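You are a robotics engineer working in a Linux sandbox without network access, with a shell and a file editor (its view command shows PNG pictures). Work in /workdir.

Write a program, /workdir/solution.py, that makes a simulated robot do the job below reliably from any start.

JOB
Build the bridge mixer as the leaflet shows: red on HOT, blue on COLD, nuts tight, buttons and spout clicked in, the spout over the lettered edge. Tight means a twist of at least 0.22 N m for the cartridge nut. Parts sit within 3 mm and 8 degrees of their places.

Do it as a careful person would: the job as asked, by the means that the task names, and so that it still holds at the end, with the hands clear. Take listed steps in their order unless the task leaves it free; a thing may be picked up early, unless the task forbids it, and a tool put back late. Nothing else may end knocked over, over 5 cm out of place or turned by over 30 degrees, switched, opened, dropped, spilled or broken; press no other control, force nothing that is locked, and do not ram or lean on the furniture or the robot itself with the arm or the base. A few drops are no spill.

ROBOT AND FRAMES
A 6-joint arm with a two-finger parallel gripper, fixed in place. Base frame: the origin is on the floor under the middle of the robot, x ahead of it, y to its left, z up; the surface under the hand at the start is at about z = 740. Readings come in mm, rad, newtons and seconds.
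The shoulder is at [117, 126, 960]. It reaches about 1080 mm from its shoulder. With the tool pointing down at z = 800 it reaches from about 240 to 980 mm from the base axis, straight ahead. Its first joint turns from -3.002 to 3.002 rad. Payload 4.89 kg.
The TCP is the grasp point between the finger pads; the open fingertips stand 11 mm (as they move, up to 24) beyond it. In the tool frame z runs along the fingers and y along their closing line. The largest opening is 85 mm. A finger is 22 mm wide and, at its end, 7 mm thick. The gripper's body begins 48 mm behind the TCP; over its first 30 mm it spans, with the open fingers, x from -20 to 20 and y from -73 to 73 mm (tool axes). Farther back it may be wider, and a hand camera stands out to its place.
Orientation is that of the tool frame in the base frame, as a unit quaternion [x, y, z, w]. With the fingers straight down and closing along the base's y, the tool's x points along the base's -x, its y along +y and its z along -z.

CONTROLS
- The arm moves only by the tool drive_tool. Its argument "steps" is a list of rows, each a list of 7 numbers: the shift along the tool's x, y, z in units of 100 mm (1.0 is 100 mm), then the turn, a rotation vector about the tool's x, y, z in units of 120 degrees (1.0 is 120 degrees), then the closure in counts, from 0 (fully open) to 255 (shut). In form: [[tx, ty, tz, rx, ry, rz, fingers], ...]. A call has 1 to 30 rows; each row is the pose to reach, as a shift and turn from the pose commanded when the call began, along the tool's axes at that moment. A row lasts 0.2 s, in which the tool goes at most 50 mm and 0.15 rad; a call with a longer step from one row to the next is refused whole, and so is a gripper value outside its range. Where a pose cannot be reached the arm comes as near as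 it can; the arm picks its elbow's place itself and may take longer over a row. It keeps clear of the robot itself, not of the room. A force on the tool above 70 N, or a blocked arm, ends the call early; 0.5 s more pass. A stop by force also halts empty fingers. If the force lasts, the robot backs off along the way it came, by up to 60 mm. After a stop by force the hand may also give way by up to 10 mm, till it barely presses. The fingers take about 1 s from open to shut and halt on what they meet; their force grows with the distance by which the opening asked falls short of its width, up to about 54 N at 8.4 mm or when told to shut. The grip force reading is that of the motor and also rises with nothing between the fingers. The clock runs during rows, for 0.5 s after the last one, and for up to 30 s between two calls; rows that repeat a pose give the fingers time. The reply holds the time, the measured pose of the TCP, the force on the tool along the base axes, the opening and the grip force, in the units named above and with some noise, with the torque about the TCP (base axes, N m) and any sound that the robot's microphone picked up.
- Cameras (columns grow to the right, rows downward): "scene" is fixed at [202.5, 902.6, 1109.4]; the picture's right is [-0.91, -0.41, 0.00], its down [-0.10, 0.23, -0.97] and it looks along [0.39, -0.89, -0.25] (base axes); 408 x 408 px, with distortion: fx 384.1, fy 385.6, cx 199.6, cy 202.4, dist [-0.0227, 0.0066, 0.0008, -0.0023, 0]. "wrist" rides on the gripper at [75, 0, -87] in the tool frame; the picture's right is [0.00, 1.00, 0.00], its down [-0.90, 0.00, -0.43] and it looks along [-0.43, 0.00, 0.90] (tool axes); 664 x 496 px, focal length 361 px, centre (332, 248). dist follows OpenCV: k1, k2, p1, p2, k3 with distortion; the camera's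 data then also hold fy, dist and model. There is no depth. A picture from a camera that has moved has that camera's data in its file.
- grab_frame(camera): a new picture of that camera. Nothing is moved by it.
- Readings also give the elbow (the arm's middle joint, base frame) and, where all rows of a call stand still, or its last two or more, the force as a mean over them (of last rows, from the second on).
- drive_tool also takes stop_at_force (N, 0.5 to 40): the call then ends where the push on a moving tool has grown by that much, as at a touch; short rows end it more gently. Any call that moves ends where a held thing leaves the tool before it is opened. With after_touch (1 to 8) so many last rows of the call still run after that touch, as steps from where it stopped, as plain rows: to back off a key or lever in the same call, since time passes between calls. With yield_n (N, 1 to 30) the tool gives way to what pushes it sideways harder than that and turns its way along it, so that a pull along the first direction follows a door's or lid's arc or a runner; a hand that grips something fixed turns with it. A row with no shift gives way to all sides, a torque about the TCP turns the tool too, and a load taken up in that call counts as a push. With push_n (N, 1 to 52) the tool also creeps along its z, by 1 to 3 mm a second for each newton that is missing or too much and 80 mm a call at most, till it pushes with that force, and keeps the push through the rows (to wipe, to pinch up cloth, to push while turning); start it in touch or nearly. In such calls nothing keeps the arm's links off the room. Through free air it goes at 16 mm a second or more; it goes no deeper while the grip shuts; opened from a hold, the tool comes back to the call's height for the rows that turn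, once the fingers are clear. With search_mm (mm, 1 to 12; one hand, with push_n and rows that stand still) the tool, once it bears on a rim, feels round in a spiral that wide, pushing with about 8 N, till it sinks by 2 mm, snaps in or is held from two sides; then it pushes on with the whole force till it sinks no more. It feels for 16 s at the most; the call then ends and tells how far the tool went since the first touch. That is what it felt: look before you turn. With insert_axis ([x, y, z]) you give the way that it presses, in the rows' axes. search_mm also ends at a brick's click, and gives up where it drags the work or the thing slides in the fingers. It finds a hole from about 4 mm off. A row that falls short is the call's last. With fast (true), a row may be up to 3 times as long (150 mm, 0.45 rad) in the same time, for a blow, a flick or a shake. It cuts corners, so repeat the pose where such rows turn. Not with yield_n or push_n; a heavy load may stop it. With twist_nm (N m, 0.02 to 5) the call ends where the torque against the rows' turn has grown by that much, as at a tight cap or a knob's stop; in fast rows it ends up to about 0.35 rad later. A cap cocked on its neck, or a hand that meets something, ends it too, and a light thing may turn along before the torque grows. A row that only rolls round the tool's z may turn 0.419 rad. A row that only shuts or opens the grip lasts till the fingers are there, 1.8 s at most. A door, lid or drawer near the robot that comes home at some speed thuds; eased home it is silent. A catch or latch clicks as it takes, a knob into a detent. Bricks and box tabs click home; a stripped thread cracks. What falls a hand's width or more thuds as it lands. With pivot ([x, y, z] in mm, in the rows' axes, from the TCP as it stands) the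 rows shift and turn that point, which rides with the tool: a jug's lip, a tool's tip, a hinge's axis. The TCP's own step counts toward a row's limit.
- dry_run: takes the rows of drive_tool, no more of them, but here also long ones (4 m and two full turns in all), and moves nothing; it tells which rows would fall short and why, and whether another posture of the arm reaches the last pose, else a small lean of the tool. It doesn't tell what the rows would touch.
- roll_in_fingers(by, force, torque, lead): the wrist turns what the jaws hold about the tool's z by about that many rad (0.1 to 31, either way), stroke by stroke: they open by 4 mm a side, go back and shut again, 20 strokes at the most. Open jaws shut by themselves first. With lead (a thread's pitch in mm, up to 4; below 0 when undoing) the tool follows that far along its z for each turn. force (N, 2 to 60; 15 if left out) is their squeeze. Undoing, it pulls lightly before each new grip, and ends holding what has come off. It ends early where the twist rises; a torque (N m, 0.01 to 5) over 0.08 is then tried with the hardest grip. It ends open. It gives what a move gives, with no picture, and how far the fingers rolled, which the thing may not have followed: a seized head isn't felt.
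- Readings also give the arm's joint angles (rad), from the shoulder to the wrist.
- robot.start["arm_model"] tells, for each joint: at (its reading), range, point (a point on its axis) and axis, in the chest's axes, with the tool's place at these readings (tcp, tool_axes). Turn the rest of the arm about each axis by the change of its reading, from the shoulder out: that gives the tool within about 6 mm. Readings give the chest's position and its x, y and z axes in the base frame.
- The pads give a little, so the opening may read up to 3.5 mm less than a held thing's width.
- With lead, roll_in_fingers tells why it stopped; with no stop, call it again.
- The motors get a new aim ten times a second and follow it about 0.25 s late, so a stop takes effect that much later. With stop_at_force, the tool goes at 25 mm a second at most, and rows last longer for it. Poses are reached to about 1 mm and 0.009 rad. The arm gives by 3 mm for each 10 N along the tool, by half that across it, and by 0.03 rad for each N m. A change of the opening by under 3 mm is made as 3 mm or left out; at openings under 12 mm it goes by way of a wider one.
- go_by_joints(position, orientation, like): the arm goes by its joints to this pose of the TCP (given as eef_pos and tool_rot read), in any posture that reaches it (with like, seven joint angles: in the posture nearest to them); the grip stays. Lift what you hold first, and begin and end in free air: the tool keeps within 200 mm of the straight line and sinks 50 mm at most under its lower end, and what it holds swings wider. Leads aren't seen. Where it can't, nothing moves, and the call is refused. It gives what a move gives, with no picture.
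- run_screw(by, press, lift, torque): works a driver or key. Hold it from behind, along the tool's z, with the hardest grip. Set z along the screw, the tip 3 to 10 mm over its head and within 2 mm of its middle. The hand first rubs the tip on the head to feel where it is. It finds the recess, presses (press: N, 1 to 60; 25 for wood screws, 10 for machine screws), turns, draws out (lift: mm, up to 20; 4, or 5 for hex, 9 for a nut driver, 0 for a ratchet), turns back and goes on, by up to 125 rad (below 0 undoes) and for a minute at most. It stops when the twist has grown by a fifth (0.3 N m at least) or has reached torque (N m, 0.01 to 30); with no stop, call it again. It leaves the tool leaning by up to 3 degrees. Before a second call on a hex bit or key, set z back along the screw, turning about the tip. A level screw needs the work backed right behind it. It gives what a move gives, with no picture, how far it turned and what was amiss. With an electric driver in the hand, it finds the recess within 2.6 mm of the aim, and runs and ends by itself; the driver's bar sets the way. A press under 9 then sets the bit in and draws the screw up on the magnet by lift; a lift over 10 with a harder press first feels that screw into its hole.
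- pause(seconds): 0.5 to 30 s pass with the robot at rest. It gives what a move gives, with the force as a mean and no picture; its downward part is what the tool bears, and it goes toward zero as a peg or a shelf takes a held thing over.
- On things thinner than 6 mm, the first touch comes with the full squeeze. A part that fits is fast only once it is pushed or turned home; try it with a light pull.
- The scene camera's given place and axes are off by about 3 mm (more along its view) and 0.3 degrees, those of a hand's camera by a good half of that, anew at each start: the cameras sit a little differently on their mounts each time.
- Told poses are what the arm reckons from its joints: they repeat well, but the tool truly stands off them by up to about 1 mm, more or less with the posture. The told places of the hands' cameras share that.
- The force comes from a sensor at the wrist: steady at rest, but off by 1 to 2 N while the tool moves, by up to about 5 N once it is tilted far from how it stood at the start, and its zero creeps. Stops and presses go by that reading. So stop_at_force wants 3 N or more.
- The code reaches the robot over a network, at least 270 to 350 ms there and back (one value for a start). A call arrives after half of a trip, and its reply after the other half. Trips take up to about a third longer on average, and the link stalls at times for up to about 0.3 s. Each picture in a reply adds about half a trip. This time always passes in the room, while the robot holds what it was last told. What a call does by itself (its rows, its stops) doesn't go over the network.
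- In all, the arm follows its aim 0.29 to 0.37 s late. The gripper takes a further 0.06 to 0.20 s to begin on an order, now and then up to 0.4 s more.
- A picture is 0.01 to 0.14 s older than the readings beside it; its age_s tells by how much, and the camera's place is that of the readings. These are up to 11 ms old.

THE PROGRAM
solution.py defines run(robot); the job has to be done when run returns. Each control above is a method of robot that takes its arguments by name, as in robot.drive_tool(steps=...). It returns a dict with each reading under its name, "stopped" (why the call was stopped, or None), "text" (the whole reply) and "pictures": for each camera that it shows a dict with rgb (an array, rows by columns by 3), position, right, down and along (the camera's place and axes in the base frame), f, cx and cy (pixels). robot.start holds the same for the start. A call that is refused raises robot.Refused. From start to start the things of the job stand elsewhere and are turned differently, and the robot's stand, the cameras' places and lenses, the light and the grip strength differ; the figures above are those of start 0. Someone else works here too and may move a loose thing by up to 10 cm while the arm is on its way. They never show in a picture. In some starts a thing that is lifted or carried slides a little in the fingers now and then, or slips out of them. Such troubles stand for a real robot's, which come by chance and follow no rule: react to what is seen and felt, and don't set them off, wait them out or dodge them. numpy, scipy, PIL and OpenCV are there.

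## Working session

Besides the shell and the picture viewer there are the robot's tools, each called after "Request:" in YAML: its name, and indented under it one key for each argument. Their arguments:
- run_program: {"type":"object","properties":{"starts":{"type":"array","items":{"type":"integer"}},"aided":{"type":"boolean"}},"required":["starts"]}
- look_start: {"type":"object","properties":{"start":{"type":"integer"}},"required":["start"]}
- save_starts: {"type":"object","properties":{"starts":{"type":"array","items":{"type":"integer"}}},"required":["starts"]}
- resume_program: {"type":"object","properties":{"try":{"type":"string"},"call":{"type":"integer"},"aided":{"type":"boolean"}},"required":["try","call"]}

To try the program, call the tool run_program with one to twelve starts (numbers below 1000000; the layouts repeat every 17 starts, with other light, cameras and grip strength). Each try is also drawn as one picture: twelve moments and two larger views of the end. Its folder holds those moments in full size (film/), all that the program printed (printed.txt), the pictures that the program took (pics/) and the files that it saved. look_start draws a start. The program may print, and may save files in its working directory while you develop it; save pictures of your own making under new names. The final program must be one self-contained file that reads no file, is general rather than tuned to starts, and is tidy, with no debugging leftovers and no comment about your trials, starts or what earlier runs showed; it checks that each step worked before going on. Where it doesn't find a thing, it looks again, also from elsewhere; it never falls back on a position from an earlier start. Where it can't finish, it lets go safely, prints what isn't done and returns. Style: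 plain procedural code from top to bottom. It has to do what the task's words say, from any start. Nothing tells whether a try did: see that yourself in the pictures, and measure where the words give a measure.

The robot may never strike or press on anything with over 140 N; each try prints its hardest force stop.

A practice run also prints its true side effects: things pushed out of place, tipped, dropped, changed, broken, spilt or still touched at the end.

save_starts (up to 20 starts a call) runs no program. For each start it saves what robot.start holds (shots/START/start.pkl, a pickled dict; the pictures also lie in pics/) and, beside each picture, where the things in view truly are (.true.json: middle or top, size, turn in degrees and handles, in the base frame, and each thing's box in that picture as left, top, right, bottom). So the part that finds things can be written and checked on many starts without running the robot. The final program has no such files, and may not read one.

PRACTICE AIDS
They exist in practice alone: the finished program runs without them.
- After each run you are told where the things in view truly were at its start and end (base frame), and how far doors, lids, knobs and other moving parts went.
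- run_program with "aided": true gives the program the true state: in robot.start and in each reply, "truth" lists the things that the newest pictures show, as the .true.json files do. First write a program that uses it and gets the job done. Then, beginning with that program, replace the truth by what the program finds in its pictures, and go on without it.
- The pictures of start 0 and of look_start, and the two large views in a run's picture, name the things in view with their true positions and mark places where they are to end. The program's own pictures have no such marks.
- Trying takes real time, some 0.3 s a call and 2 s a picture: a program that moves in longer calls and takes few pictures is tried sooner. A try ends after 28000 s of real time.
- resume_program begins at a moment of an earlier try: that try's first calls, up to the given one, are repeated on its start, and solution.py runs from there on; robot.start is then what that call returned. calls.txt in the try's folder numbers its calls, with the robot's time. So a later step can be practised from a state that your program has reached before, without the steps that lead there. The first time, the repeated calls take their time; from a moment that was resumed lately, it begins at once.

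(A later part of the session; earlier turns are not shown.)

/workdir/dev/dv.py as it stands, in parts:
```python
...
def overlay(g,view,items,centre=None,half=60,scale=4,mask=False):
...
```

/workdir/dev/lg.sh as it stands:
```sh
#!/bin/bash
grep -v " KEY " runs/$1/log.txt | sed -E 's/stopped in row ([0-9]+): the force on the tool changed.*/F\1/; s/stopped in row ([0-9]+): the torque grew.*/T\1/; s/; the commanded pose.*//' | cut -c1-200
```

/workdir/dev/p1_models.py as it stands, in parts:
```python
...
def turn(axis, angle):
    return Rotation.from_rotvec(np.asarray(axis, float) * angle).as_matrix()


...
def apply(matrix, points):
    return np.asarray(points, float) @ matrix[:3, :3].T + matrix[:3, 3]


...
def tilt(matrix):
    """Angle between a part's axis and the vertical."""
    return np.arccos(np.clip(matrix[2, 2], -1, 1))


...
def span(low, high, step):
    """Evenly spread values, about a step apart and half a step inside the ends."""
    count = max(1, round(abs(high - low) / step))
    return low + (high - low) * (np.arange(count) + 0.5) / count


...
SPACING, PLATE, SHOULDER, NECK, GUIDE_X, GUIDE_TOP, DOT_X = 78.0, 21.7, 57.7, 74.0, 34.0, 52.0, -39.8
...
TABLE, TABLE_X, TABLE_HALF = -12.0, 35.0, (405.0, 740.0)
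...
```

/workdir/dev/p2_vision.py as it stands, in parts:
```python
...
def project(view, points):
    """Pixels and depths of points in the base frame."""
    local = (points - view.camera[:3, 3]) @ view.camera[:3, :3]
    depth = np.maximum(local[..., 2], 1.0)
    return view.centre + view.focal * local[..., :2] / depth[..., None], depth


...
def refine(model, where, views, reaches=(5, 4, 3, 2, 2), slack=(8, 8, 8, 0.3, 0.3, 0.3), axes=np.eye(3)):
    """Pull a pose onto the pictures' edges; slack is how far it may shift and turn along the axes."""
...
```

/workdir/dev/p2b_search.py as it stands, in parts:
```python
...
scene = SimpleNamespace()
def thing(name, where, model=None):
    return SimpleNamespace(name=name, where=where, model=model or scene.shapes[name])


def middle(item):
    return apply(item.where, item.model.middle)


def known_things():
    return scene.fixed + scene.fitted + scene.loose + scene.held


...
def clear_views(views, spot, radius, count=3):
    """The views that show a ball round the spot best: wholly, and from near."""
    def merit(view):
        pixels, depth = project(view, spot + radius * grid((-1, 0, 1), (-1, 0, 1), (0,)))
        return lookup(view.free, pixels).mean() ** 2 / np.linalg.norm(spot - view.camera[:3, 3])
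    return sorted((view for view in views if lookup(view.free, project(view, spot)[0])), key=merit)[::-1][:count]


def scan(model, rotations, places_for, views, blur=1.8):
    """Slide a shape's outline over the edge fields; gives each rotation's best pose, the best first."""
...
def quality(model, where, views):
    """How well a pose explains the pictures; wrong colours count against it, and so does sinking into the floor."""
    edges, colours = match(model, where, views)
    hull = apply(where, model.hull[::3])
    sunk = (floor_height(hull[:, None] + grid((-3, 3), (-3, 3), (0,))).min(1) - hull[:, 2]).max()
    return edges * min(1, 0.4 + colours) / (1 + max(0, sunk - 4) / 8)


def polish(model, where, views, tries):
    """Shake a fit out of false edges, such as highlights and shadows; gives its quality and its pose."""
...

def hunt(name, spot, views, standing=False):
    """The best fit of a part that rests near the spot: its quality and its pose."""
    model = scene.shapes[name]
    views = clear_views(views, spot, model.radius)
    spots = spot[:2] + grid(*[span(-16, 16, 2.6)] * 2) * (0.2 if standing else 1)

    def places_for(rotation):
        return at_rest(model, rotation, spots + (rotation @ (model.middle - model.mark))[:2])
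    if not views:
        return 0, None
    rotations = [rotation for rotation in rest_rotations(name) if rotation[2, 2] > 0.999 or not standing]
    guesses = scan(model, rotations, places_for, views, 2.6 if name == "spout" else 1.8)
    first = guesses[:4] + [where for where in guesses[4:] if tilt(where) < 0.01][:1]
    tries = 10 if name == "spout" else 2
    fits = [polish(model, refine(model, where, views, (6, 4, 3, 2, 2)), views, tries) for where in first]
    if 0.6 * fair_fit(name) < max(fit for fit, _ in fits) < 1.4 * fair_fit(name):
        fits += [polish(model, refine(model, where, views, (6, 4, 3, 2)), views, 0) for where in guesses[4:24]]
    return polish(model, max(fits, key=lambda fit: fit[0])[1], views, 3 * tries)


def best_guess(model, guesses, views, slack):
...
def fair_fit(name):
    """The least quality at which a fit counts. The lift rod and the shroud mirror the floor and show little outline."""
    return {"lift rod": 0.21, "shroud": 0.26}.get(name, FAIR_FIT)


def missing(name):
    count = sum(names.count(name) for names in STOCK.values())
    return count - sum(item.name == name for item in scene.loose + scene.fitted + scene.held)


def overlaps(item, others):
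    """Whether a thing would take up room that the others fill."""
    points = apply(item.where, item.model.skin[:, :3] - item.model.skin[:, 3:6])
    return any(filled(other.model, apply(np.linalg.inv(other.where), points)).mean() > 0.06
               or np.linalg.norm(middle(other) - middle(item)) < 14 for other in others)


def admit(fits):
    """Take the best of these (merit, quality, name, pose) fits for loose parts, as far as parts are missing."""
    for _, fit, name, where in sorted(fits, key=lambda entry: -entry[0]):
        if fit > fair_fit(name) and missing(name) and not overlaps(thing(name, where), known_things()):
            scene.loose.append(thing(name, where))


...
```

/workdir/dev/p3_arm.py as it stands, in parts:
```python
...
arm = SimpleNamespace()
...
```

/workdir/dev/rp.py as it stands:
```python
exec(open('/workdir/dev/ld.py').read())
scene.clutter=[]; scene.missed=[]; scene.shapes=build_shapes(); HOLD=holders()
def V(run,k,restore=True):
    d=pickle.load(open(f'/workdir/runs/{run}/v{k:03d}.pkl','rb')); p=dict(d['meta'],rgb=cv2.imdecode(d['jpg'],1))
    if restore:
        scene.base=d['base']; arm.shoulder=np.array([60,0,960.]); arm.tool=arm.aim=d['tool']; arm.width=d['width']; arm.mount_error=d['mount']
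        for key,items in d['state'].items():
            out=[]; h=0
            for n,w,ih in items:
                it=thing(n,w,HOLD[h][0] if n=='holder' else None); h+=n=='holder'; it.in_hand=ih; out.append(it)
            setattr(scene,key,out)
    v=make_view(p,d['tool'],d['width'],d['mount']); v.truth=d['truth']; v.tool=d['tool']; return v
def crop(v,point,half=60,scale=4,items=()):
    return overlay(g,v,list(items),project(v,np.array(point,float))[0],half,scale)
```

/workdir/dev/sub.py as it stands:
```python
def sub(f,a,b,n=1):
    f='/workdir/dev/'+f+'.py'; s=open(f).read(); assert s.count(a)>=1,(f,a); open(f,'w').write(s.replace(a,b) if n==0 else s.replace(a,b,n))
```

```bash
cd /workdir && bash dev/lg.sh 024_start38 | awk '/done limiter/{f=1} f' | head -60; echo ------; bash dev/lg.sh 024_start44 | awk '/done blue button/{f=1} f' | head -70
```

```text
 938 p143 ===== done limiter
 945 p145 inspect ring 0.64 0.64 0.64 moved (-0.2 0.8 -0.4) ERR(0.5 0.7 -1.1) tilt 31/30
 945 p145 grasp direct w35 p0 l31 o16 (747.5 334.7 754.9)
 950 p146 by hand (0.2 -0.3 0.2) 0.56 0.60
 950 p146 near ring 0.60 0.64 moved (0.2 -0.5 0.1) ERR(0.6 0.2 -1.0) tilt 32/30
 954 p146 in (-0.0 0.4 12.4) F2
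 954 p146 width 51.70 35.60
 956 p146 TROUBLE the grasp missed
 960 p147 follow 0.79 0.72 (-0.4 -0.2 0.0) 2
 968 p149 inspect ring 0.64 0.64 0.64 moved (-0.3 0.4 -0.1) ERR(0.4 0.6 -1.2) tilt 31/30
 968 p149 grasp direct w35 p0 l31 o16 (747.4 334.6 754.8)
 974 p150 by hand (0.1 -0.1 0.0) 0.71 0.73
 974 p150 near ring 0.73 0.64 moved (0.2 -0.3 0.7) ERR(0.6 0.3 -0.4) tilt 30/30
 977 p150 in (-0.5 -0.2 11.6) F2
 977 p150 width 51.70 35.60
 979 p150 TROUBLE the grasp missed
 983 p151 follow 0.78 0.77 (-0.1 -0.2 0.0) 2
1065 p175 stock missing [] real 1766
1099 p177 inspect ring 0.12 0.21 0.21 moved (-14.8 -2.3 2.8) ERR(-270.2 395.8 3.5) tilt 92/30
1113 p181 stock missing ['ring'] real 1808
1113 p181 TROUBLE it is not to be seen
1121 p182 follow 0.75 0.67 (-0.4 -0.4 0.0) 2
1202 p206 stock missing [] real 1922
1234 p208 inspect ring 0.06 0.27 0.27 moved (7.8 1.7 10.5) ERR(-466.6 -132.2 9.6) tilt 93/30
1247 p212 stock missing [] real 1955
1255 p214 inspect ring 0.11 0.16 0.16 moved (-16.2 15.5 -5.2) ERR(-577.9 -186.9 -2.0) tilt 92/30
1261 p215 TEXT ["out of reach, approached as far as the arm can: row 2 (row 2: the arm would meet the robot's body; short by 43.0 mm and 0.192 rad)"]
1263 p216 TEXT ["out of reach, approached as far as the arm can: row 2 (row 2: the arm would meet the robot's body; short by 55.0 mm and 0.209 rad)"]
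1263 p217 stock missing [] real 1975
1269 p217 TEXT ["out of reach, approached as far as the arm can: row 2 (row 2: the arm would meet the robot's body; short by 61.0 mm and 0.157 rad)"]
1271 p218 TEXT ["out of reach, approached as far as the arm can: row 2 (row 2: the arm would meet the robot's body; short by 21.0 mm and 0.244 rad)"]
1271 p219 inspect ring 0.71 0 0.71 moved (0.6 -0.3 1.5) ERR(-720.0 -193.1 5.2) tilt 101/30
1271 p219 grasp PARK-stand w35 p135 l56 o16 (27.0 141.9 761.2)
1275 p220 by hand (0.8 0.0 -0.1) 0.05 0.07
1275 p220 near ring 0.07 0.71 moved (0.4 -0.2 -1.1) ERR(-719.6 -193.3 4.1) tilt 78/30
1275 p220 TROUBLE it has been moved
1280 p221 follow 0.77 0.67 (-0.6 -0.4 0.0) 2
1280 p221 TROUBLE there is no place to look from
1284 p222 follow 0.76 0.69 (-0.5 -0.1 0.0) 2
1284 p222 TROUBLE there is no place to look from
1288 p223 follow 0.78 0.71 (-0.4 -0.1 0.0) 2
1288 p223 TROUBLE there is no place to look from
1292 p224 follow 0.77 0.68 (-0.6 -0.3 0.0) 2
1292 p224 TROUBLE there is no place to look from
1297 p225 follow 0.77 0.69 (-0.6 -0.3 0.0) 2
1297 p225 TROUBLE there is no place to look from
1301 p226 follow 0.79 0.71 (-0.3 -0.4 0.0) 2
1301 p226 TROUBLE there is no place to look from
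1305 p227 follow 0.78 0.68 (-0.6 -0.2 0.0) 2
1305 p227 TROUBLE there is no place to look from
1310 p228 follow 0.78 0.68 (-0.5 -0.2 0.0) 2
1310 p228 TROUBLE there is no place to look from
1314 p229 follow 0.78 0.67 (-0.6 -0.1 0.0) 2
1314 p229 TROUBLE there is no place to look from
1319 p229 end real 2042
------
 846 p132 ===== done blue button
 854 p134 inspect limiter 0.62 0.61 0.62 moved (0.0 0.4 -0.3) ERR(-0.3 0.6 0.0) tilt 92/90
 854 p134 grasp PARK-lay w18 p97 l9 o16 (887.7 -159.4 748.0)
 859 p135 by hand (-0.0 -0.1 -0.0) 0.64 0.65
 859 p135 near limiter 0.65 0.61 moved (0.1 -0.1 -0.4) ERR(-0.2 0.5 -0.3) tilt 88/90
 862 p135 in (0.2 0.5 -0.0) None
 864 p135 width 16.50 18
 866 p135 lifted (0.7 -0.2 -0.6) 16.50 None
 873 p136 hold w16.5 q0.63 ERR(-0.0 0.5 -0.6) tilt 87/89 firm (-0.0 -0.0 0.1)(-0.0 -0.1 -0.0) q0.65 slid (-0.5 0.0 0.9)(-0.0 -0.1 -0.2) q0.71 
 876 p136 set down (-0.1 -0.2 -1.5) F2
 886 p138 inspect limiter 0.65 0.64 0.65 moved (0.3 0.4 -0.1) ERR(0.3 0.4 -0.7) tilt 88/90
 886 p138 grasp PARK-stand w18 p59 l28 o16 (700.3 -154.6 759.3)
 891 p139 by hand (0.1 0.2 0.1) 0.69 0.71
 891 p139 near limiter 0.71 0.65 moved (0.1 0.3 0.4) ERR(0.4 0.7 -0.3) tilt 88/90
 894 p139 in (0.3 0.7 -0.0) None
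 896 p139 width 16.80 18
 898 p139 lifted (0.6 0.0 -1.4) 16.80 None
 903 p140 hold w16.8 q0.58 ERR(-0.8 -0.9 -0.3) tilt 0/2 firm (-0.2 0.0 -0.1)(0.0 -0.1 0.0) q0.74 slid (-0.5 0.0 0.1)(0.0 -1.1 0.0) q0.77 
 907 p140 set down (0.2 0.2 0.2) F2
 920 p142 inspect limiter 0.70 0.69 0.70 moved (0.5 0.3 -0.2) ERR(0.8 -0.3 0.0) tilt 0/0
 920 p142 grasp direct w18 p0 l0 o16 (460.8 -234.3 748.0)
 932 p143 by hand (-0.3 -0.2 -0.0) 0.54 0.67
 932 p143 near limiter 0.67 0.69 moved (-0.4 -0.2 -0.0) ERR(0.4 -0.5 0.0) tilt 0/0
 935 p143 in (-0.0 0.4 -0.4) None
 937 p143 width 16.80 18
 939 p143 lifted (0.4 -0.1 -0.4) 16.80 None
 944 p143 FORCED DROP limiter (-1.0 2.9 0.0)
 949 p144 TROUBLE it slipped out
 955 p146 green (15.8 50.0 58.2) (-0.2 0.2 1.3)
 958 p147 follow 0.65 0.64 (-0.0 0.1 0.0) 2
 958 p147 ===== done limiter
 967 p149 inspect ring 0.51 0.51 0.51 moved (-0.3 0.5 -0.4) ERR(-0.6 -0.1 -0.8) tilt 32/32
 967 p149 grasp direct w35 p15 l17 o16 (786.4 433.9 755.2)
 972 p150 by hand (0.1 -0.0 0.0) 0.59 0.60
 972 p150 near ring 0.60 0.51 moved (0.1 -0.1 -0.1) ERR(-0.5 -0.3 -0.9) tilt 32/32
 975 p150 in (-0.4 -0.0 0.1) None
 977 p150 width 36.00 35.60
 979 p150 lifted (0.5 0.2 -0.6) 35.60 None
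 988 p150 FORCED DROP ring (0.8 -2.5 0.0)
 994 p151 TROUBLE it slipped out
1003 p154 in socket ring 0.25 moved (0.0 0.0 0.0) ERR(0.1 6.1 -1.3) tilt 0/36
1016 p158 stock missing ['ring'] real 1604
1022 p159 follow 0.61 0.60 (-0.1 -0.0 0.0) 2
1107 p183 stock missing [] real 1731
1145 p185 inspect ring 0.13 0.24 0.24 moved (-10.4 -4.7 -1.4) ERR(-172.4 747.6 -66.6) tilt 91/36
1158 p189 stock missing ['ring'] real 1773
1158 p189 TROUBLE it is not to be seen
1166 p190 follow 0.59 0.61 (0.1 0.1 0.0) 2
1250 p214 stock missing ['ring'] real 1896
1250 p214 TROUBLE it is not to be seen
1279 p215 follow 0.60 0.62 (0.2 -0.0 0.0) 2
1363 p239 stock missing [] real 2023
1363 p239 TROUBLE there is no place to look from
1397 p240 follow 0.58 0.58 (0.1 -0.2 0.0) 2
1397 p240 TROUBLE there is no place to look from
1400 p241 follow 0.61 0.60 (0.1 -0.1 0.0) 2
1400 p241 TROUBLE there is no place to look from
1405 p242 follow 0.60 0.58 (-0.0 -0.1 0.0) 2
1405 p242 TROUBLE there is no place to look from
1409 p243 follow 0.60 0.60 (0.1 -0.1 0.0) 2
1409 p243 TROUBLE there is no place to look from
1413 p244 follow 0.60 0.59 (-0.1 -0.3 0.0) 2
1413 p244 TROUBLE there is no place to look from
1417 p245 follow 0.59 0.59 (0.1 -0.1 0.0) 2
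1417 p245 TROUBLE there is no place to look from
1421 p246 follow 0.60 0.62 (0.2 0.1 0.0) 2
1421 p246 TROUBLE there is no place to look from
1425 p247 follow 0.59 0.58 (0.1 -0.1 0.0) 2
1425 p247 TROUBLE there is no place to look from
1430 p248 follow 0.59 0.60 (0.1 0.1 0.0) 2
```

```bash
cd /workdir && export OMP_NUM_THREADS=1 OPENBLAS_NUM_THREADS=1 && cat dev/p1_models.py | sed -n 1,271p | grep -n "TABLE\|HOLDER\|BOARD" ; sed -n '/def hand_boxes/,/^def /p;/def finger_reach/,/^def /p' dev/p2_vision.py dev/p1_models.py; cat dev/ld.py; cat > /tmp/a.py <<'E'
exec(open('/workdir/dev/rp.py').read())
v=V('024_start38',146)
st=pickle.load(open('/workdir/shots/0/start.pkl','rb'))
arm.shoulder=np.array(st['arm_model']['point'][0])+(0,0,960.1)
print(scene.base[:3,3])
for i in scene.loose: print(i.name, middle(i).round(1), np.degrees(tilt(i.where)).round(), np.degrees(np.arctan2(i.where[1,0],i.where[0,0])).round())
for t in v.truth: print(t['name'],t['centre'],t['tilt'],t['yaw'])
print(v.tool.round(2))
im=overlay(g,v,[(i.model,i.where) for i in scene.loose],np.array([332,248]),245,1.6)
cv2.imwrite('/tmp/a.png',im)
E
python3 /tmp/a.py
```

```text
232:TABLE, TABLE_X, TABLE_HALF = -12.0, 35.0, (405.0, 740.0)
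233:BOARD_X, BOARD_HALF, PLATE_HALF = 50.0, (160.0, 340.0), (54.5, 134.3)
234:ROD_HOLDER, SPOUT_HOLDER = (175, -200, 0), (178, 290, 0)
240:                                                (4.2, 10.8, 24.5, ROD_HOLDER), (9.1, 16.9, 24, SPOUT_HOLDER))]
def finger_reach(width):
    """How far the fingertips stand beyond the TCP at this opening."""
    return np.sqrt(57.5 ** 2 - (width / 2 - 5.5) ** 2) - 33


def hand_boxes(width):
def hand_boxes(width):
    """The hand as boxes (low corner, high corner) in the tool frame, fingertips first."""
    gap, tip = width / 2, finger_reach(width)
    finger = [((-11, gap, tip - 38), (11, gap + 7.5, tip)),
              ((-8, gap, tip - 22), (8, gap + 14, tip - 3)),
              ((-14, gap + 3, tip - 48), (14, gap + 24, tip - 22)),
              ((-20, min(gap + 3, 12), -50), (20, gap + 28, tip - 38)),
              ((-20, gap + 3, -78), (20, max(gap + 33, 0.4 * gap + 41), tip - 44)),
              ((-20, gap + 3, -78), (20, max(gap + 33, 0.45 * gap + 49), tip - 57)),
              ((-20, gap + 3, -78), (20, max(gap + 34, 64), tip - 70))]
    mirrored = [((a[0], -b[1], a[2]), (b[0], -a[1], b[2])) for a, b in finger]
    body = [((-20, -45, -78), (20, 45, -48)), ((-40, -45, -150), (40, 45, -78))]
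    return np.array([box for pair in zip(finger, mirrored) for box in pair] + body, float)


def project(view, points):
__import__('sys').path.insert(0,'/workdir/dev')
from dv import *
g=load_src(['p1_models.py','p2_vision.py','p2b_search.py','p3_arm.py','p4_plan.py','p5_look.py','p6_work.py']); globals().update({k:v for k,v in g.items() if k[0]!='_'})
def LD(s):
    f=sorted(glob.glob(f'/workdir/runs/0[01][089]_start{s}/data.pkl'))[-1]
    LOG,TH=pickle.load(open(f,'rb'))
    for l in LOG: l[1]['rgb']=cv2.imdecode(l[1]['rgb'],1)
    return LOG,TH
[660.22102521 -15.27679556 751.9234283 ]
lift rod [ 835.1 -215.2  793.5] 0.0 -0.0
spout [804.  415.8 763.8] 90.0 -69.0
ring [747.5 334.7 754.9] 31.0 15.0
red cartridge [660.0, 63.0, 835.0] 0 90.0
tap shroud [660.0, 63.0, 827.0] 0 -77.0
cross handle [660.0, 63.0, 855.0] 0 0.0
blue cartridge [660.0, -93.0, 835.0] 0 90.0
tap shroud [660.0, -93.0, 827.0] 0 -141.0
cross handle [660.0, -93.0, 855.0] 0 -89.0
spout ring [747.0, 334.0, 756.0] 30 73.0
lift rod [835.0, -215.0, 793.0] 0 -90.0
cartridge nut [660.0, 63.0, 823.0] 0 77.0
red button [660.0, 63.0, 871.0] 0 -1.0
cartridge nut [660.0, -93.0, 823.0] 0 -3.0
blue button [660.0, -93.0, 871.0] 0 71.0
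swan-neck spout [829.0, 348.0, 760.0] 89 100.0
mixer board [710.0, -15.0, 758.0] 0 -90.0
mixer base [660.0, -15.0, 789.0] 0 -90.0
mixer leaflet [995.0, -7.0, 873.0] 0 -91.0
[[-2.0000e-02 -1.0000e+00 -1.0000e-02  7.4873e+02]
 [-8.6000e-01  3.0000e-02 -5.1000e-01  3.6984e+02]
 [ 5.1000e-01 -0.0000e+00 -8.6000e-01  8.1246e+02]
 [ 0.0000e+00  0.0000e+00  0.0000e+00  1.0000e+00]]
```

View /tmp/a.png

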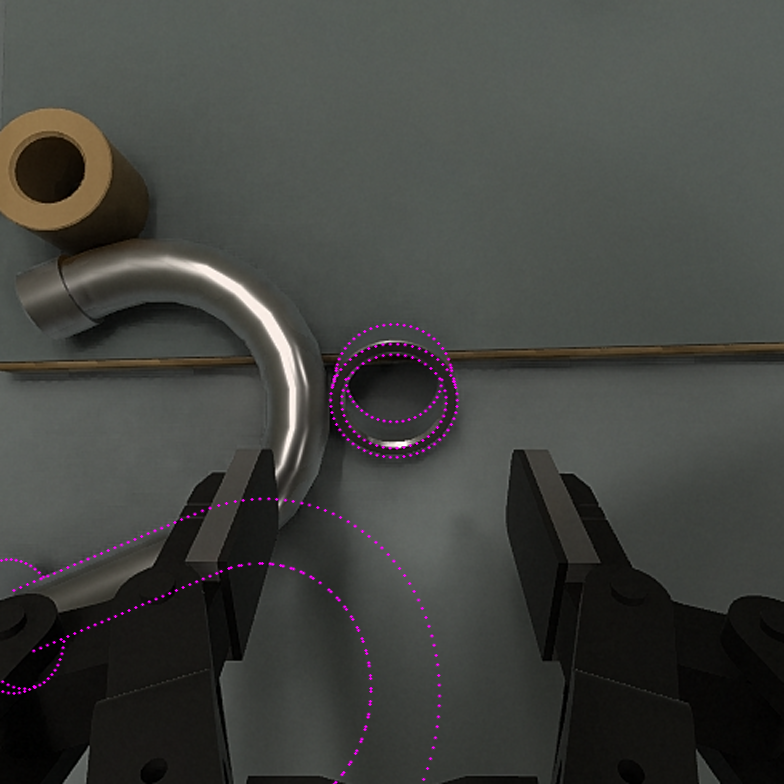

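```bash
cd /workdir && bash dev/lg.sh 024_start38 | head -12;  bash dev/lg.sh 024_start38 | grep -n "spout"; ls runs | grep start38; bash dev/lg.sh 022_start38 | grep -n spout | head
```

```text
  30 p10 base (660.2 -15.3 751.9) mount (-0.1 0.9 1.7) leaflet (903.8 -6.8 739.9)
  86 p25 holder rod 0.43
  86 p25 stock missing [] real 420
 123 p27 inspect red cartridge 0.60 0.61 0.61 moved (0.0 0.2 0.1) ERR(0.3 0.0 -0.1) tilt 0/0 yaw+4
 123 p27 grasp direct w8 p0 l0 o16 (627.3 -178.0 786.9)
 128 p28 by hand (0.2 -0.1 -0.0) 0.60 0.59
 128 p28 near red cartridge 0.60 0.58 moved (0.0 -0.0 0.0) ERR(0.3 0.0 -0.0) tilt 0/0 yaw+0
 131 p28 in (-0.3 -0.5 0.5) None
 133 p28 width 8.00 8
 135 p28 lifted (0.6 0.1 -1.3) 8.00 None
 139 p28 FORCED DROP red cartridge (0.5 -0.1 0.0)
 144 p29 TROUBLE it slipped out
020_start38
024_start38grep: runs/022_start38/log.txt: No such file or directory
```

```bash
cd /workdir && export OMP_NUM_THREADS=1 OPENBLAS_NUM_THREADS=1 && cat dev/svy.py; nproc; cat > /tmp/a.py <<'E'
exec(open('/workdir/dev/rp.py').read())
views=[V('024_start38',k) for k in range(11,26)]
V('024_start38',26)
sp=[i for i in scene.loose if i.name=='spout'][0]
print(middle(sp), quality(sp.model,sp.where,clear_views(views,apply(sp.where,sp.model.mark),sp.model.radius)))
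spot=apply(sp.where,sp.model.mark)
cv_=clear_views(views,spot,sp.model.radius)
print([t for v in cv_ for t in v.truth if 'swan' in t['name']][:1])
ims=[overlay(g,v,[(sp.model,sp.where)],project(v,spot)[0],200,1.2) for v in cv_]
cv2.imwrite('/tmp/a.png',np.hstack(ims))
E
python3 /tmp/a.py
```

```text
# replay of the first survey: svy.py [-v] <run dirs>
exec(open('/workdir/dev/rp.py').read())
import sys,time
TN={'nut': 'cartridge nut', 'shroud': 'tap shroud', 'handle': 'cross handle', 'limiter': 'flow limiter', 'ring': 'spout ring', 'spout': 'swan-neck spout'}
for n in ('note','note_fit','note_hold','note_stock'): g[n]=lambda *a:None
verbose='-v' in sys.argv
_admit=g['admit']
def err(name,where):
    c=[np.linalg.norm(apply(where,scene.shapes[name].middle)-t['centre']) for t in TR if t['name']==TN.get(name,name)]
    return min(c+[999])
def admit(fits):
    for merit,fit,name,where in sorted(fits,key=lambda e:-e[0]):
        H=apply(where,scene.shapes[name].hull); e=err(name,where)
        if fit>0.85*fair_fit(name) and e>8 or verbose and name in('spout','nut'):
            print('   ','FALSE' if e>8 else 'true ',name,'merit %.2f fit %.2f'%(merit,fit),apply(where,scene.shapes[name].middle).round(),'err %d tilt %d gap %.1f'%(e,np.degrees(tilt(where)),(H[:,2]-floor_height(H)).min()))
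    _admit(fits)
g['admit']=admit
for run in [a for a in sys.argv[1:] if a!='-v']:
    views=[V(run,k) for k in range(11,26)]; TR=[t for v in views for t in v.truth]
    scene.loose=[];scene.clutter=[]; t0=time.process_time()
    g['views_of']=lambda shots:views
    survey(0)
    print(run,'missing',[n for n in PARTS if missing(n)],'bad',[(i.name,round(err(i.name,i.where))) for i in scene.loose if err(i.name,i.where)>5],'doubted',[(i.name,doubt(middle(i))) for i in scene.loose if doubt(middle(i))],'%ds'%(time.process_time()-t0),flush=True)
1
[803.96759645 415.78278259 763.7826905 ] 0.34770136309883126
[{'name': 'swan-neck spout', 'centre': [829.0, 348.0, 760.0], 'size': [36.0, 109.0, 135.0], 'yaw': 100.0, 'tilt': 89, 'foot_top_z': [739.0, 782.0]}]
```

View /tmp/a.png

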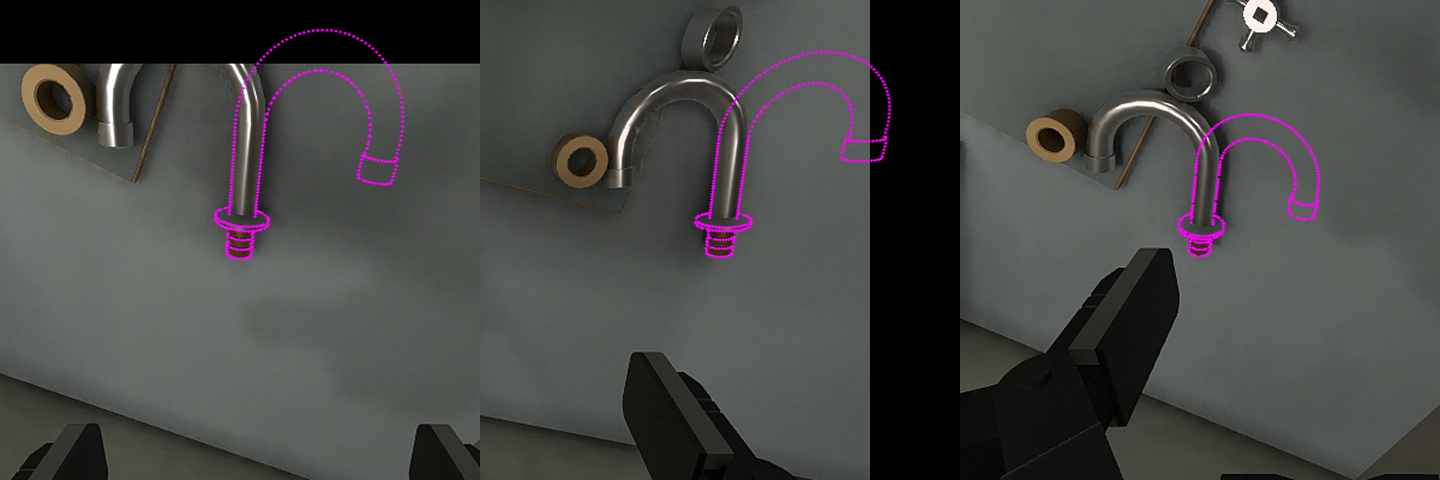

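```bash
cd /workdir && sed -n '/^def make_view/,$p' dev/p2_vision.py; cat dev/sub.py
```

```text
def make_view(picture, tool, width, mount_error):
    """A picture with its camera, its edge field, its colours and the part that the hand leaves free."""
    rgb, focal = picture["rgb"], picture["f"]
    centre = np.array([picture["cx"], picture["cy"]]) - 0.5
    if picture.get("dist") is not None:
        lens = np.array([[focal, 0, centre[0]], [0, picture.get("fy", focal), centre[1]], [0, 0, 1]])
        ideal = np.array([[focal, 0, centre[0]], [0, focal, centre[1]], [0, 0, 1]])
        rgb = cv2.undistort(rgb, lens, np.array(picture["dist"], float), None, ideal)
    view = SimpleNamespace(rgb=rgb, focal=focal, centre=centre, camera=told_camera(picture) @ mount_error,
                           colours=colour_classes(rgb))
    view.tone = cv2.GaussianBlur(np.log(rgb.astype(np.float32) + 25), (0, 0), 0.8)
    dx, dy = (cv2.Sobel(view.tone, cv2.CV_32F, a, 1 - a, scale=1 / 8) for a in (1, 0))
    energy = (dx * dx + dy * dy).mean(2)
    view.faint = max(2.5 * np.sqrt(np.median(energy)), 0.012)
    free = np.zeros(rgb.shape[:2], np.uint8)
    free[3:-3, 3:-3] = 1
    for low, high in hand_boxes(width):
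        corners = project(view, apply(tool, grid(*zip(low, high))))[0]
        cv2.fillConvexPoly(free, cv2.convexHull(np.rint(corners.clip(-3000, 3000)).astype(np.int32)), 0)
    view.free = cv2.erode(free, np.ones((5, 5), np.uint8)) > 0
    scale = view.free / (energy + view.faint ** 2)
    view.field = np.dstack([(dx * dx - dy * dy).mean(2) * scale, (2 * dx * dy).mean(2) * scale]).astype(np.float32)
    return view


# ---------------------------------------------------------------- fitting a shape to pictures

def filled(model, points):
    """Which of these points, in a model's own frame, lie inside it."""
    cells = np.clip(((points - model.low) / model.cell + 0.5).astype(int), 0, np.array(model.solid.shape) - 1)
    return model.solid[cells[..., 0], cells[..., 1], cells[..., 2]]


def unhidden(model, points, outward, eye):
    """Which points of a model the model itself does not hide from the eye."""
    steps = np.geomspace(0.6, 2 * model.radius, 22)[:, None, None]
    return ~filled(model, points + 1.1 * model.cell * outward + steps * unit(eye - points)).any(0)


def in_sight(model, where, view, points):
    """Which base-frame points of a model show in a view, past the hand and the other known things."""
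    eye, centre = view.camera[:3, 3], apply(where, model.middle)
    shown = lookup(view.free, project(view, points)[0])
    rays = points + np.arange(2, 130, 2.5)[:, None, None] * unit(eye - points)
    for item in known_things():
        offset = middle(item) - centre
        nearest = unit(eye - centre) * np.clip(offset @ unit(eye - centre), 0, 130)
        itself = item.model is model and np.linalg.norm(offset) < 20
        if item.name != "leaflet" and not itself and np.linalg.norm(offset - nearest) < item.model.radius + model.radius:
            shown &= ~filled(item.model, apply(np.linalg.inv(item.where), rays)).any(0)
    return shown


def outline(model, where, view):
    """Visible edge and silhouette points of a model: base-frame points, pixels and picture normals."""
    eye = apply(np.linalg.inv(where), view.camera[:3, 3])
    centres, axes, (radius, radial, axial) = model.hoops[:, :3], model.hoops[:, 3:6], model.hoops[:, 6:].T
    height = ((eye - centres) * axes).sum(1)
    toward = eye - centres - height[:, None] * axes
    cosine = (radial * radius - axial * height) / np.maximum(radial * np.linalg.norm(toward, axis=1), 1e-9)
    toward, found = unit(toward), [model.edges]
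    for side in (-1, 1):
        out = toward * cosine[:, None] + side * np.cross(axes, toward) * np.sqrt(1 - np.minimum(cosine ** 2, 1))[:, None]
        points, normals = centres + radius[:, None] * out, radial[:, None] * out + axial[:, None] * axes
        found.append(np.c_[points, unit(np.cross(normals, eye - points)), normals][abs(cosine) < 1])
    edges = np.vstack(found)
    edges = edges[unhidden(model, edges[:, :3], edges[:, 6:], eye)]
    points = apply(where, edges[:, :3])
    pixels, depth = project(view, points)
    along = project(view, points + edges[:, 3:6] @ where[:3, :3].T)[0] - pixels
    keep = np.flatnonzero(np.linalg.norm(along, axis=1) * depth > 0.3 * view.focal)
    keep = keep[np.sort(np.unique(pixels[keep] // 2 @ (1, 10000), return_index=True)[1])]
    return points[keep], pixels[keep], unit(along[keep])[:, ::-1] * [1, -1]


def painted(model, where, view):
    """The colours that a view shows on the visible skin of a model, and those that it should show."""
    eye = apply(np.linalg.inv(where), view.camera[:3, 3])
    skin = model.skin[(unit(eye - model.skin[:, :3]) * model.skin[:, 3:6]).sum(1) > 0.35]
    skin = skin[unhidden(model, skin[:, :3], skin[:, 3:6], eye)]
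    points = apply(where, skin[:, :3])
    keep = in_sight(model, where, view, points)
    return lookup(view.colours, project(view, points[keep])[0]), skin[keep, 6].astype(int)


def edge_offsets(view, pixels, normals, reach):
    """For each outline point: the distance along its normal to the picture's edge, and that edge's weight."""
    steps = np.arange(-reach - 1.5, reach + 1.6, 0.5)
    spots = (pixels[:, None] + normals[:, None] * steps[:, None]).astype(np.float32)
    tone = cv2.remap(view.tone, spots, None, cv2.INTER_LINEAR, borderMode=cv2.BORDER_REPLICATE)
    slope = np.sqrt(((tone[:, 2:] - tone[:, :-2]) ** 2).mean(2))
    left, middle, right, steps = slope[:, :-2], slope[:, 1:-1], slope[:, 2:], steps[2:-2]
    facing = (lookup(view.field, spots[:, 2:-2]) * doubled(normals)[:, None]).sum(2).clip(0)
    merit = ((middle >= left) & (middle > right)) * facing * np.sqrt(middle) * np.exp(-(steps / reach) ** 2)
    rows, best = np.arange(len(pixels)), merit.argmax(1)
    left, middle, right = left[rows, best], middle[rows, best], right[rows, best]
    offsets = steps[best] + (0.25 * (right - left) / np.maximum(2 * middle - left - right, 1e-9)).clip(-0.5, 0.5)
    return offsets, facing[rows, best] * (merit[rows, best] > 0)


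def doubled(normals):
    """Edge directions in the form in which the edge field holds them: at twice their angle."""
    return np.c_[normals[:, 0] ** 2 - normals[:, 1] ** 2, 2 * normals[:, 0] * normals[:, 1]]


def edge_equations(model, where, view, reach):
    """Outline points, pixel shift per mm of their motion, the shifts wanted, and their weights."""
    points, pixels, normals = outline(model, where, view)
    keep = in_sight(model, where, view, points)
    if keep.sum() < 4:
        return np.zeros((0, 3)), np.zeros((0, 3)), np.zeros(0), np.zeros(0)
    points, pixels, normals = points[keep], pixels[keep], normals[keep]
    offsets, weights = edge_offsets(view, pixels, normals, reach)
    slope = np.c_[view.focal * normals, -((pixels - view.centre) * normals).sum(1)] / project(view, points)[1][:, None]
    return points, slope @ view.camera[:3, :3].T, offsets, weights


def solve(rows, offsets, weights, prior, pull, reach):
    """A robust least-squares step, drawn toward pull with the stiffness matrix prior."""
    step = np.zeros(rows.shape[1])
    for width in (reach, reach / 2, reach / 4):
        trust = weights / (1 + ((offsets - rows @ step) / width) ** 2) ** 2
        step = np.linalg.solve((rows.T * trust) @ rows + prior, (rows.T * trust) @ offsets + prior @ pull)
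    return step


def nudged(where, step, pivot):
    rotation = turn(step[3:], 1)
    return pose(pivot + step[:3] + rotation @ (where[:3, 3] - pivot), rotation @ where[:3, :3])


def refine(model, where, views, reaches=(5, 4, 3, 2, 2), slack=(8, 8, 8, 0.3, 0.3, 0.3), axes=np.eye(3)):
    """Pull a pose onto the pictures' edges; slack is how far it may shift and turn along the axes."""
    frame = np.kron(np.eye(2), axes)
    prior = frame @ np.diag(np.array(slack, float) ** -2) @ frame.T
    gone = np.zeros(6)
    for reach in reaches:
        pivot = apply(where, model.middle)
        points, slopes, offsets, weights = map(np.concatenate, zip(*(edge_equations(model, where, v, reach) for v in views)))
        step = solve(np.c_[slopes, np.cross(points - pivot, slopes)], offsets, weights, prior, -gone, reach)
        where, gone = nudged(where, step, pivot), gone + step
    return where


def match(model, where, views):
    """How well a pose explains the pictures: the share of its outline found, and of its colours.

    Edges that are found in one direction only, as along a board's rim, count for less.
    """
    found, lopsided, count, colours = 0, 0, 5, [np.zeros(0)]
    for view in views:
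        points, pixels, normals = outline(model, where, view)
        keep = in_sight(model, where, view, points)
        if keep.sum() >= 4:
            offsets, weights = edge_offsets(view, pixels[keep], normals[keep], 2)
            hits = weights * np.exp(-offsets ** 2 / 1.5)
            found, count = found + hits.sum(), count + len(hits)
            lopsided += np.linalg.norm((hits - hits.mean()) @ doubled(normals[keep]))
            colours.append(np.equal(*painted(model, where, view)))
    colours = np.concatenate(colours)
    return (found - lopsided) / count, colours.sum() / max(len(colours), 1)


def sub(f,a,b,n=1):
    f='/workdir/dev/'+f+'.py'; s=open(f).read(); assert s.count(a)>=1,(f,a); open(f,'w').write(s.replace(a,b) if n==0 else s.replace(a,b,n))
```

```bash
cd /workdir && export OMP_NUM_THREADS=1 OPENBLAS_NUM_THREADS=1 && cp -r dev bak/c024 && cat > /tmp/e.py <<'E'
exec(open('/workdir/dev/sub.py').read())
sub('p2b_search','''    if 0.6 * fair_fit(name) < max(fit for fit, _ in fits) < 1.4 * fair_fit(name):
        fits += [polish(model, refine(model, where, views, (6, 4, 3, 2)), views, 0) for where in guesses[4:24]]
''','''    if 0.6 * fair_fit(name) < max(fit for fit, _ in fits) < 1.4 * fair_fit(name):
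        fits += [polish(model, refine(model, where, views, (6, 4, 3, 2)), views, 0) for where in guesses[4:24]]
    if name == "spout":
        fits += about_pipe(model, max(fits, key=lambda fit: fit[0])[1], views)
''')
sub('p2b_search','''def hunt(name''','''def about_pipe(model, where, views):
    """Fits of the spout with its bend swung round its straight pipe, which looks the same in any turn."""
    rotations = [where[:3, :3] @ turn(Z, spin) for spin in span(0, 2 * np.pi, 0.07)]
    guesses = scan(model, rotations, lambda rotation: (where[:3, 3] + rotation @ model.middle)[None], views)
    return [polish(model, refine(model, guess, views, (6, 4, 3, 2)), views, 0) for guess in guesses[:4]]


def hunt(name''')
sub('p2b_search','''        if fit > fair_fit(name) and missing(name) and not overlaps(thing(name, where), known_things()):
''','''        on_table = (abs(apply(np.linalg.inv(scene.base), where[:3, 3])[:2] - (TABLE_X, 0)) < TABLE_HALF).all()
        if fit > fair_fit(name) and missing(name) and on_table and not overlaps(thing(name, where), known_things()):
''')
E
python3 /tmp/e.py; time python3 dev/svy.py -v 024_start38 020_start38 024_start60
```

```text
    true  nut merit 1.09 fit 0.81 [ 512. -221.  748.] err 0 tilt 0 gap -0.1
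    true  nut merit 1.04 fit 0.77 [537. 149. 754.] err 0 tilt 24 gap -0.1
    true  spout merit 0.74 fit 0.59 [830. 349. 759.] err 1 tilt 89 gap -1.1
    FALSE spout merit 0.50 fit 0.23 [533. 181. 803.] err 342 tilt 10 gap -7.6
    FALSE spout merit 0.48 fit 0.20 [ 506. -256.  800.] err 686 tilt 5 gap -3.7
    FALSE nut merit 0.37 fit 0.22 [866. 410. 756.] err 419 tilt 103 gap -2.1
    FALSE spout merit 0.23 fit 0.20 [561. -33. 827.] err 470 tilt 27 gap 6.2
    FALSE spout merit 0.21 fit 0.18 [ 554. -127.  811.] err 551 tilt 26 gap 4.3
    FALSE spout merit 0.20 fit 0.17 [539. 225. 814.] err 319 tilt 26 gap 1.2
    FALSE nut merit 0.18 fit 0.15 [553. 254. 763.] err 105 tilt 78 gap -5.9
    FALSE spout merit 0.18 fit 0.15 [532.  75. 816.] err 407 tilt 10 gap 0.7
    FALSE nut merit 0.17 fit 0.14 [552.  51. 768.] err 100 tilt 82 gap -1.5
    FALSE nut merit 0.16 fit 0.13 [551.  14. 773.] err 137 tilt 99 gap 3.5
    FALSE nut merit 0.16 fit 0.13 [551. -89. 769.] err 138 tilt 97 gap -0.1
    FALSE ring merit 0.61 fit 0.33 [581. 255. 767.] err 184 tilt 32 gap -1.1
    FALSE ring merit 0.58 fit 0.28 [704. 334. 760.] err 43 tilt 100 gap -8.1
    FALSE shroud merit 0.53 fit 0.26 [742. 334. 770.] err 180 tilt 85 gap -4.0
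    FALSE shroud merit 0.52 fit 0.23 [699. 344. 768.] err 149 tilt 104 gap -0.7
    FALSE ring merit 0.52 fit 0.29 [ 760. -219.  772.] err 553 tilt 50 gap 1.0
    FALSE ring merit 0.41 fit 0.33 [553. 186. 771.] err 244 tilt 103 gap 0.4
    FALSE ring merit 0.36 fit 0.27 [645. -11. 795.] err 362 tilt 91 gap 3.5
    FALSE ring merit 0.35 fit 0.27 [ 537. -202.  761.] err 575 tilt 68 gap -4.0
    FALSE shroud merit 0.33 fit 0.25 [525. 187. 765.] err 85 tilt 100 gap 3.2
    FALSE shroud merit 0.31 fit 0.23 [ 620. -172.  781.] err 146 tilt 90 gap 7.7
024_start38 missing [] bad [] doubted [] 86s
    true  nut merit 0.98 fit 0.71 [537. 150. 754.] err 1 tilt 27 gap -0.7
    true  nut merit 0.92 fit 0.67 [ 512. -221.  748.] err 0 tilt 1 gap -0.3
    true  spout merit 0.66 fit 0.51 [830. 349. 759.] err 1 tilt 89 gap -1.3
    FALSE spout merit 0.52 fit 0.27 [ 513. -178.  798.] err 614 tilt 16 gap -3.4
    FALSE spout merit 0.50 fit 0.23 [523. 183. 807.] err 350 tilt 4 gap -0.9
    FALSE nut merit 0.35 fit 0.20 [869. 412. 756.] err 422 tilt 118 gap -2.3
    FALSE spout merit 0.20 fit 0.16 [531. 191. 816.] err 341 tilt 20 gap 10.3
    FALSE spout merit 0.19 fit 0.16 [527.  68. 827.] err 416 tilt 12 gap 11.1
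    FALSE nut merit 0.18 fit 0.14 [552. 253. 768.] err 104 tilt 83 gap -1.5
    FALSE nut merit 0.15 fit 0.12 [550.  48. 771.] err 104 tilt 102 gap 1.9
    FALSE ring merit 0.58 fit 0.31 [581. 254. 766.] err 184 tilt 28 gap -1.8
    FALSE shroud merit 0.57 fit 0.28 [698. 346. 767.] err 150 tilt 103 gap -1.1
    FALSE ring merit 0.56 fit 0.27 [704. 334. 757.] err 43 tilt 87 gap -8.2
    FALSE shroud merit 0.53 fit 0.26 [745. 332. 769.] err 182 tilt 17 gap -4.3
    FALSE ring merit 0.52 fit 0.27 [ 760. -218.  773.] err 552 tilt 23 gap 6.8
    FALSE shroud merit 0.38 fit 0.29 [ 650. -105.  798.] err 161 tilt 88 gap 2.6
    FALSE ring merit 0.37 fit 0.28 [ 650. -105.  791.] err 451 tilt 85 gap -0.8
    FALSE ring merit 0.35 fit 0.27 [550. 197. 763.] err 239 tilt 101 gap -6.5
    FALSE shroud merit 0.33 fit 0.25 [528. 188. 760.] err 83 tilt 111 gap -5.8
020_start38 missing [] bad [] doubted [] 76s
    FALSE red button merit 0.39 fit 0.27 [ 673. -293.  773.] err 414 tilt 19 gap 10.1
    true  nut merit 0.99 fit 0.69 [ 637. -157.  755.] err 1 tilt 24 gap -1.5
    true  nut merit 0.96 fit 0.81 [618. 184. 748.] err 1 tilt 1 gap -1.4
    true  spout merit 0.67 fit 0.53 [1016.  311.  761.] err 2 tilt 97 gap 0.4
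    FALSE spout merit 0.53 fit 0.23 [ 631. -121.  805.] err 579 tilt 8 gap -3.3
    FALSE spout merit 0.34 fit 0.19 [621. 216. 807.] err 407 tilt 4 gap -4.0
    FALSE spout merit 0.29 fit 0.26 [684.  90. 833.] err 404 tilt 28 gap -1.6
    FALSE nut merit 0.28 fit 0.15 [1064.  357.  754.] err 478 tilt 137 gap -4.7
    FALSE nut merit 0.15 fit 0.12 [652.  94. 769.] err 99 tilt 95 gap -1.2
    FALSE nut merit 0.14 fit 0.11 [651. 286. 771.] err 110 tilt 84 gap 0.9
    FALSE nut merit 0.14 fit 0.11 [653. 279. 766.] err 103 tilt 96 gap -4.5
    FALSE spout merit 0.12 fit 0.10 [689. 329. 770.] err 325 tilt 104 gap -3.5
    FALSE spout merit 0.12 fit 0.09 [648. 348. 816.] err 372 tilt 13 gap 2.2
    FALSE ring merit 0.57 fit 0.28 [694. 367. 767.] err 160 tilt 33 gap -3.0
    FALSE ring merit 0.53 fit 0.26 [937. 126. 771.] err 294 tilt 34 gap 1.2
    FALSE shroud merit 0.48 fit 0.26 [841. 402. 764.] err 152 tilt 29 gap -2.3
    FALSE ring merit 0.37 fit 0.28 [ 652. -199.  775.] err 636 tilt 103 gap 2.7
    FALSE shroud merit 0.36 fit 0.23 [ 661. -295.  780.] err 500 tilt 91 gap 5.3
    FALSE ring merit 0.35 fit 0.27 [747.  40. 794.] err 382 tilt 94 gap 1.0
024_start60 missing [] bad [] doubted [] 70s
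real	3m59.478s
user	3m56.968s
sys	0m1.093s
```

```bash
cd /workdir && export OMP_NUM_THREADS=1 OPENBLAS_NUM_THREADS=1 && cat > /tmp/a.py <<'E'
exec(open('/workdir/dev/rp.py').read())
ims=[]
for k in (145,146,147,153,154):
    v=V('024_start44',k)
    ims.append(overlay(g,v,[],project(v,apply(scene.base,NECK*Z))[0],60,2.6))
    print([ (t['name'],t['centre'],t['tilt']) for t in v.truth if t['name'] in('flow limiter','spout ring','mixer base')])
cv2.imwrite('/tmp/a.png',np.hstack(ims))
E
python3 /tmp/a.py
```

```text
[('flow limiter', [661.0, 84.0, 831.0], 58), ('spout ring', [787.0, 434.0, 756.0], 32), ('mixer base', [660.0, 85.0, 789.0], 0)]
[('flow limiter', [661.0, 84.0, 831.0], 58), ('spout ring', [787.0, 434.0, 756.0], 32), ('mixer base', [660.0, 85.0, 789.0], 0)]
[('flow limiter', [661.0, 84.0, 831.0], 58), ('spout ring', [787.0, 434.0, 756.0], 32), ('mixer base', [660.0, 85.0, 789.0], 0)]
[('flow limiter', [661.0, 83.0, 830.0], 43), ('spout ring', [660.0, 79.0, 827.0], 36), ('mixer base', [660.0, 85.0, 789.0], 0)]
[('flow limiter', [661.0, 83.0, 830.0], 43), ('spout ring', [660.0, 79.0, 827.0], 36), ('mixer base', [660.0, 85.0, 789.0], 0)]
```

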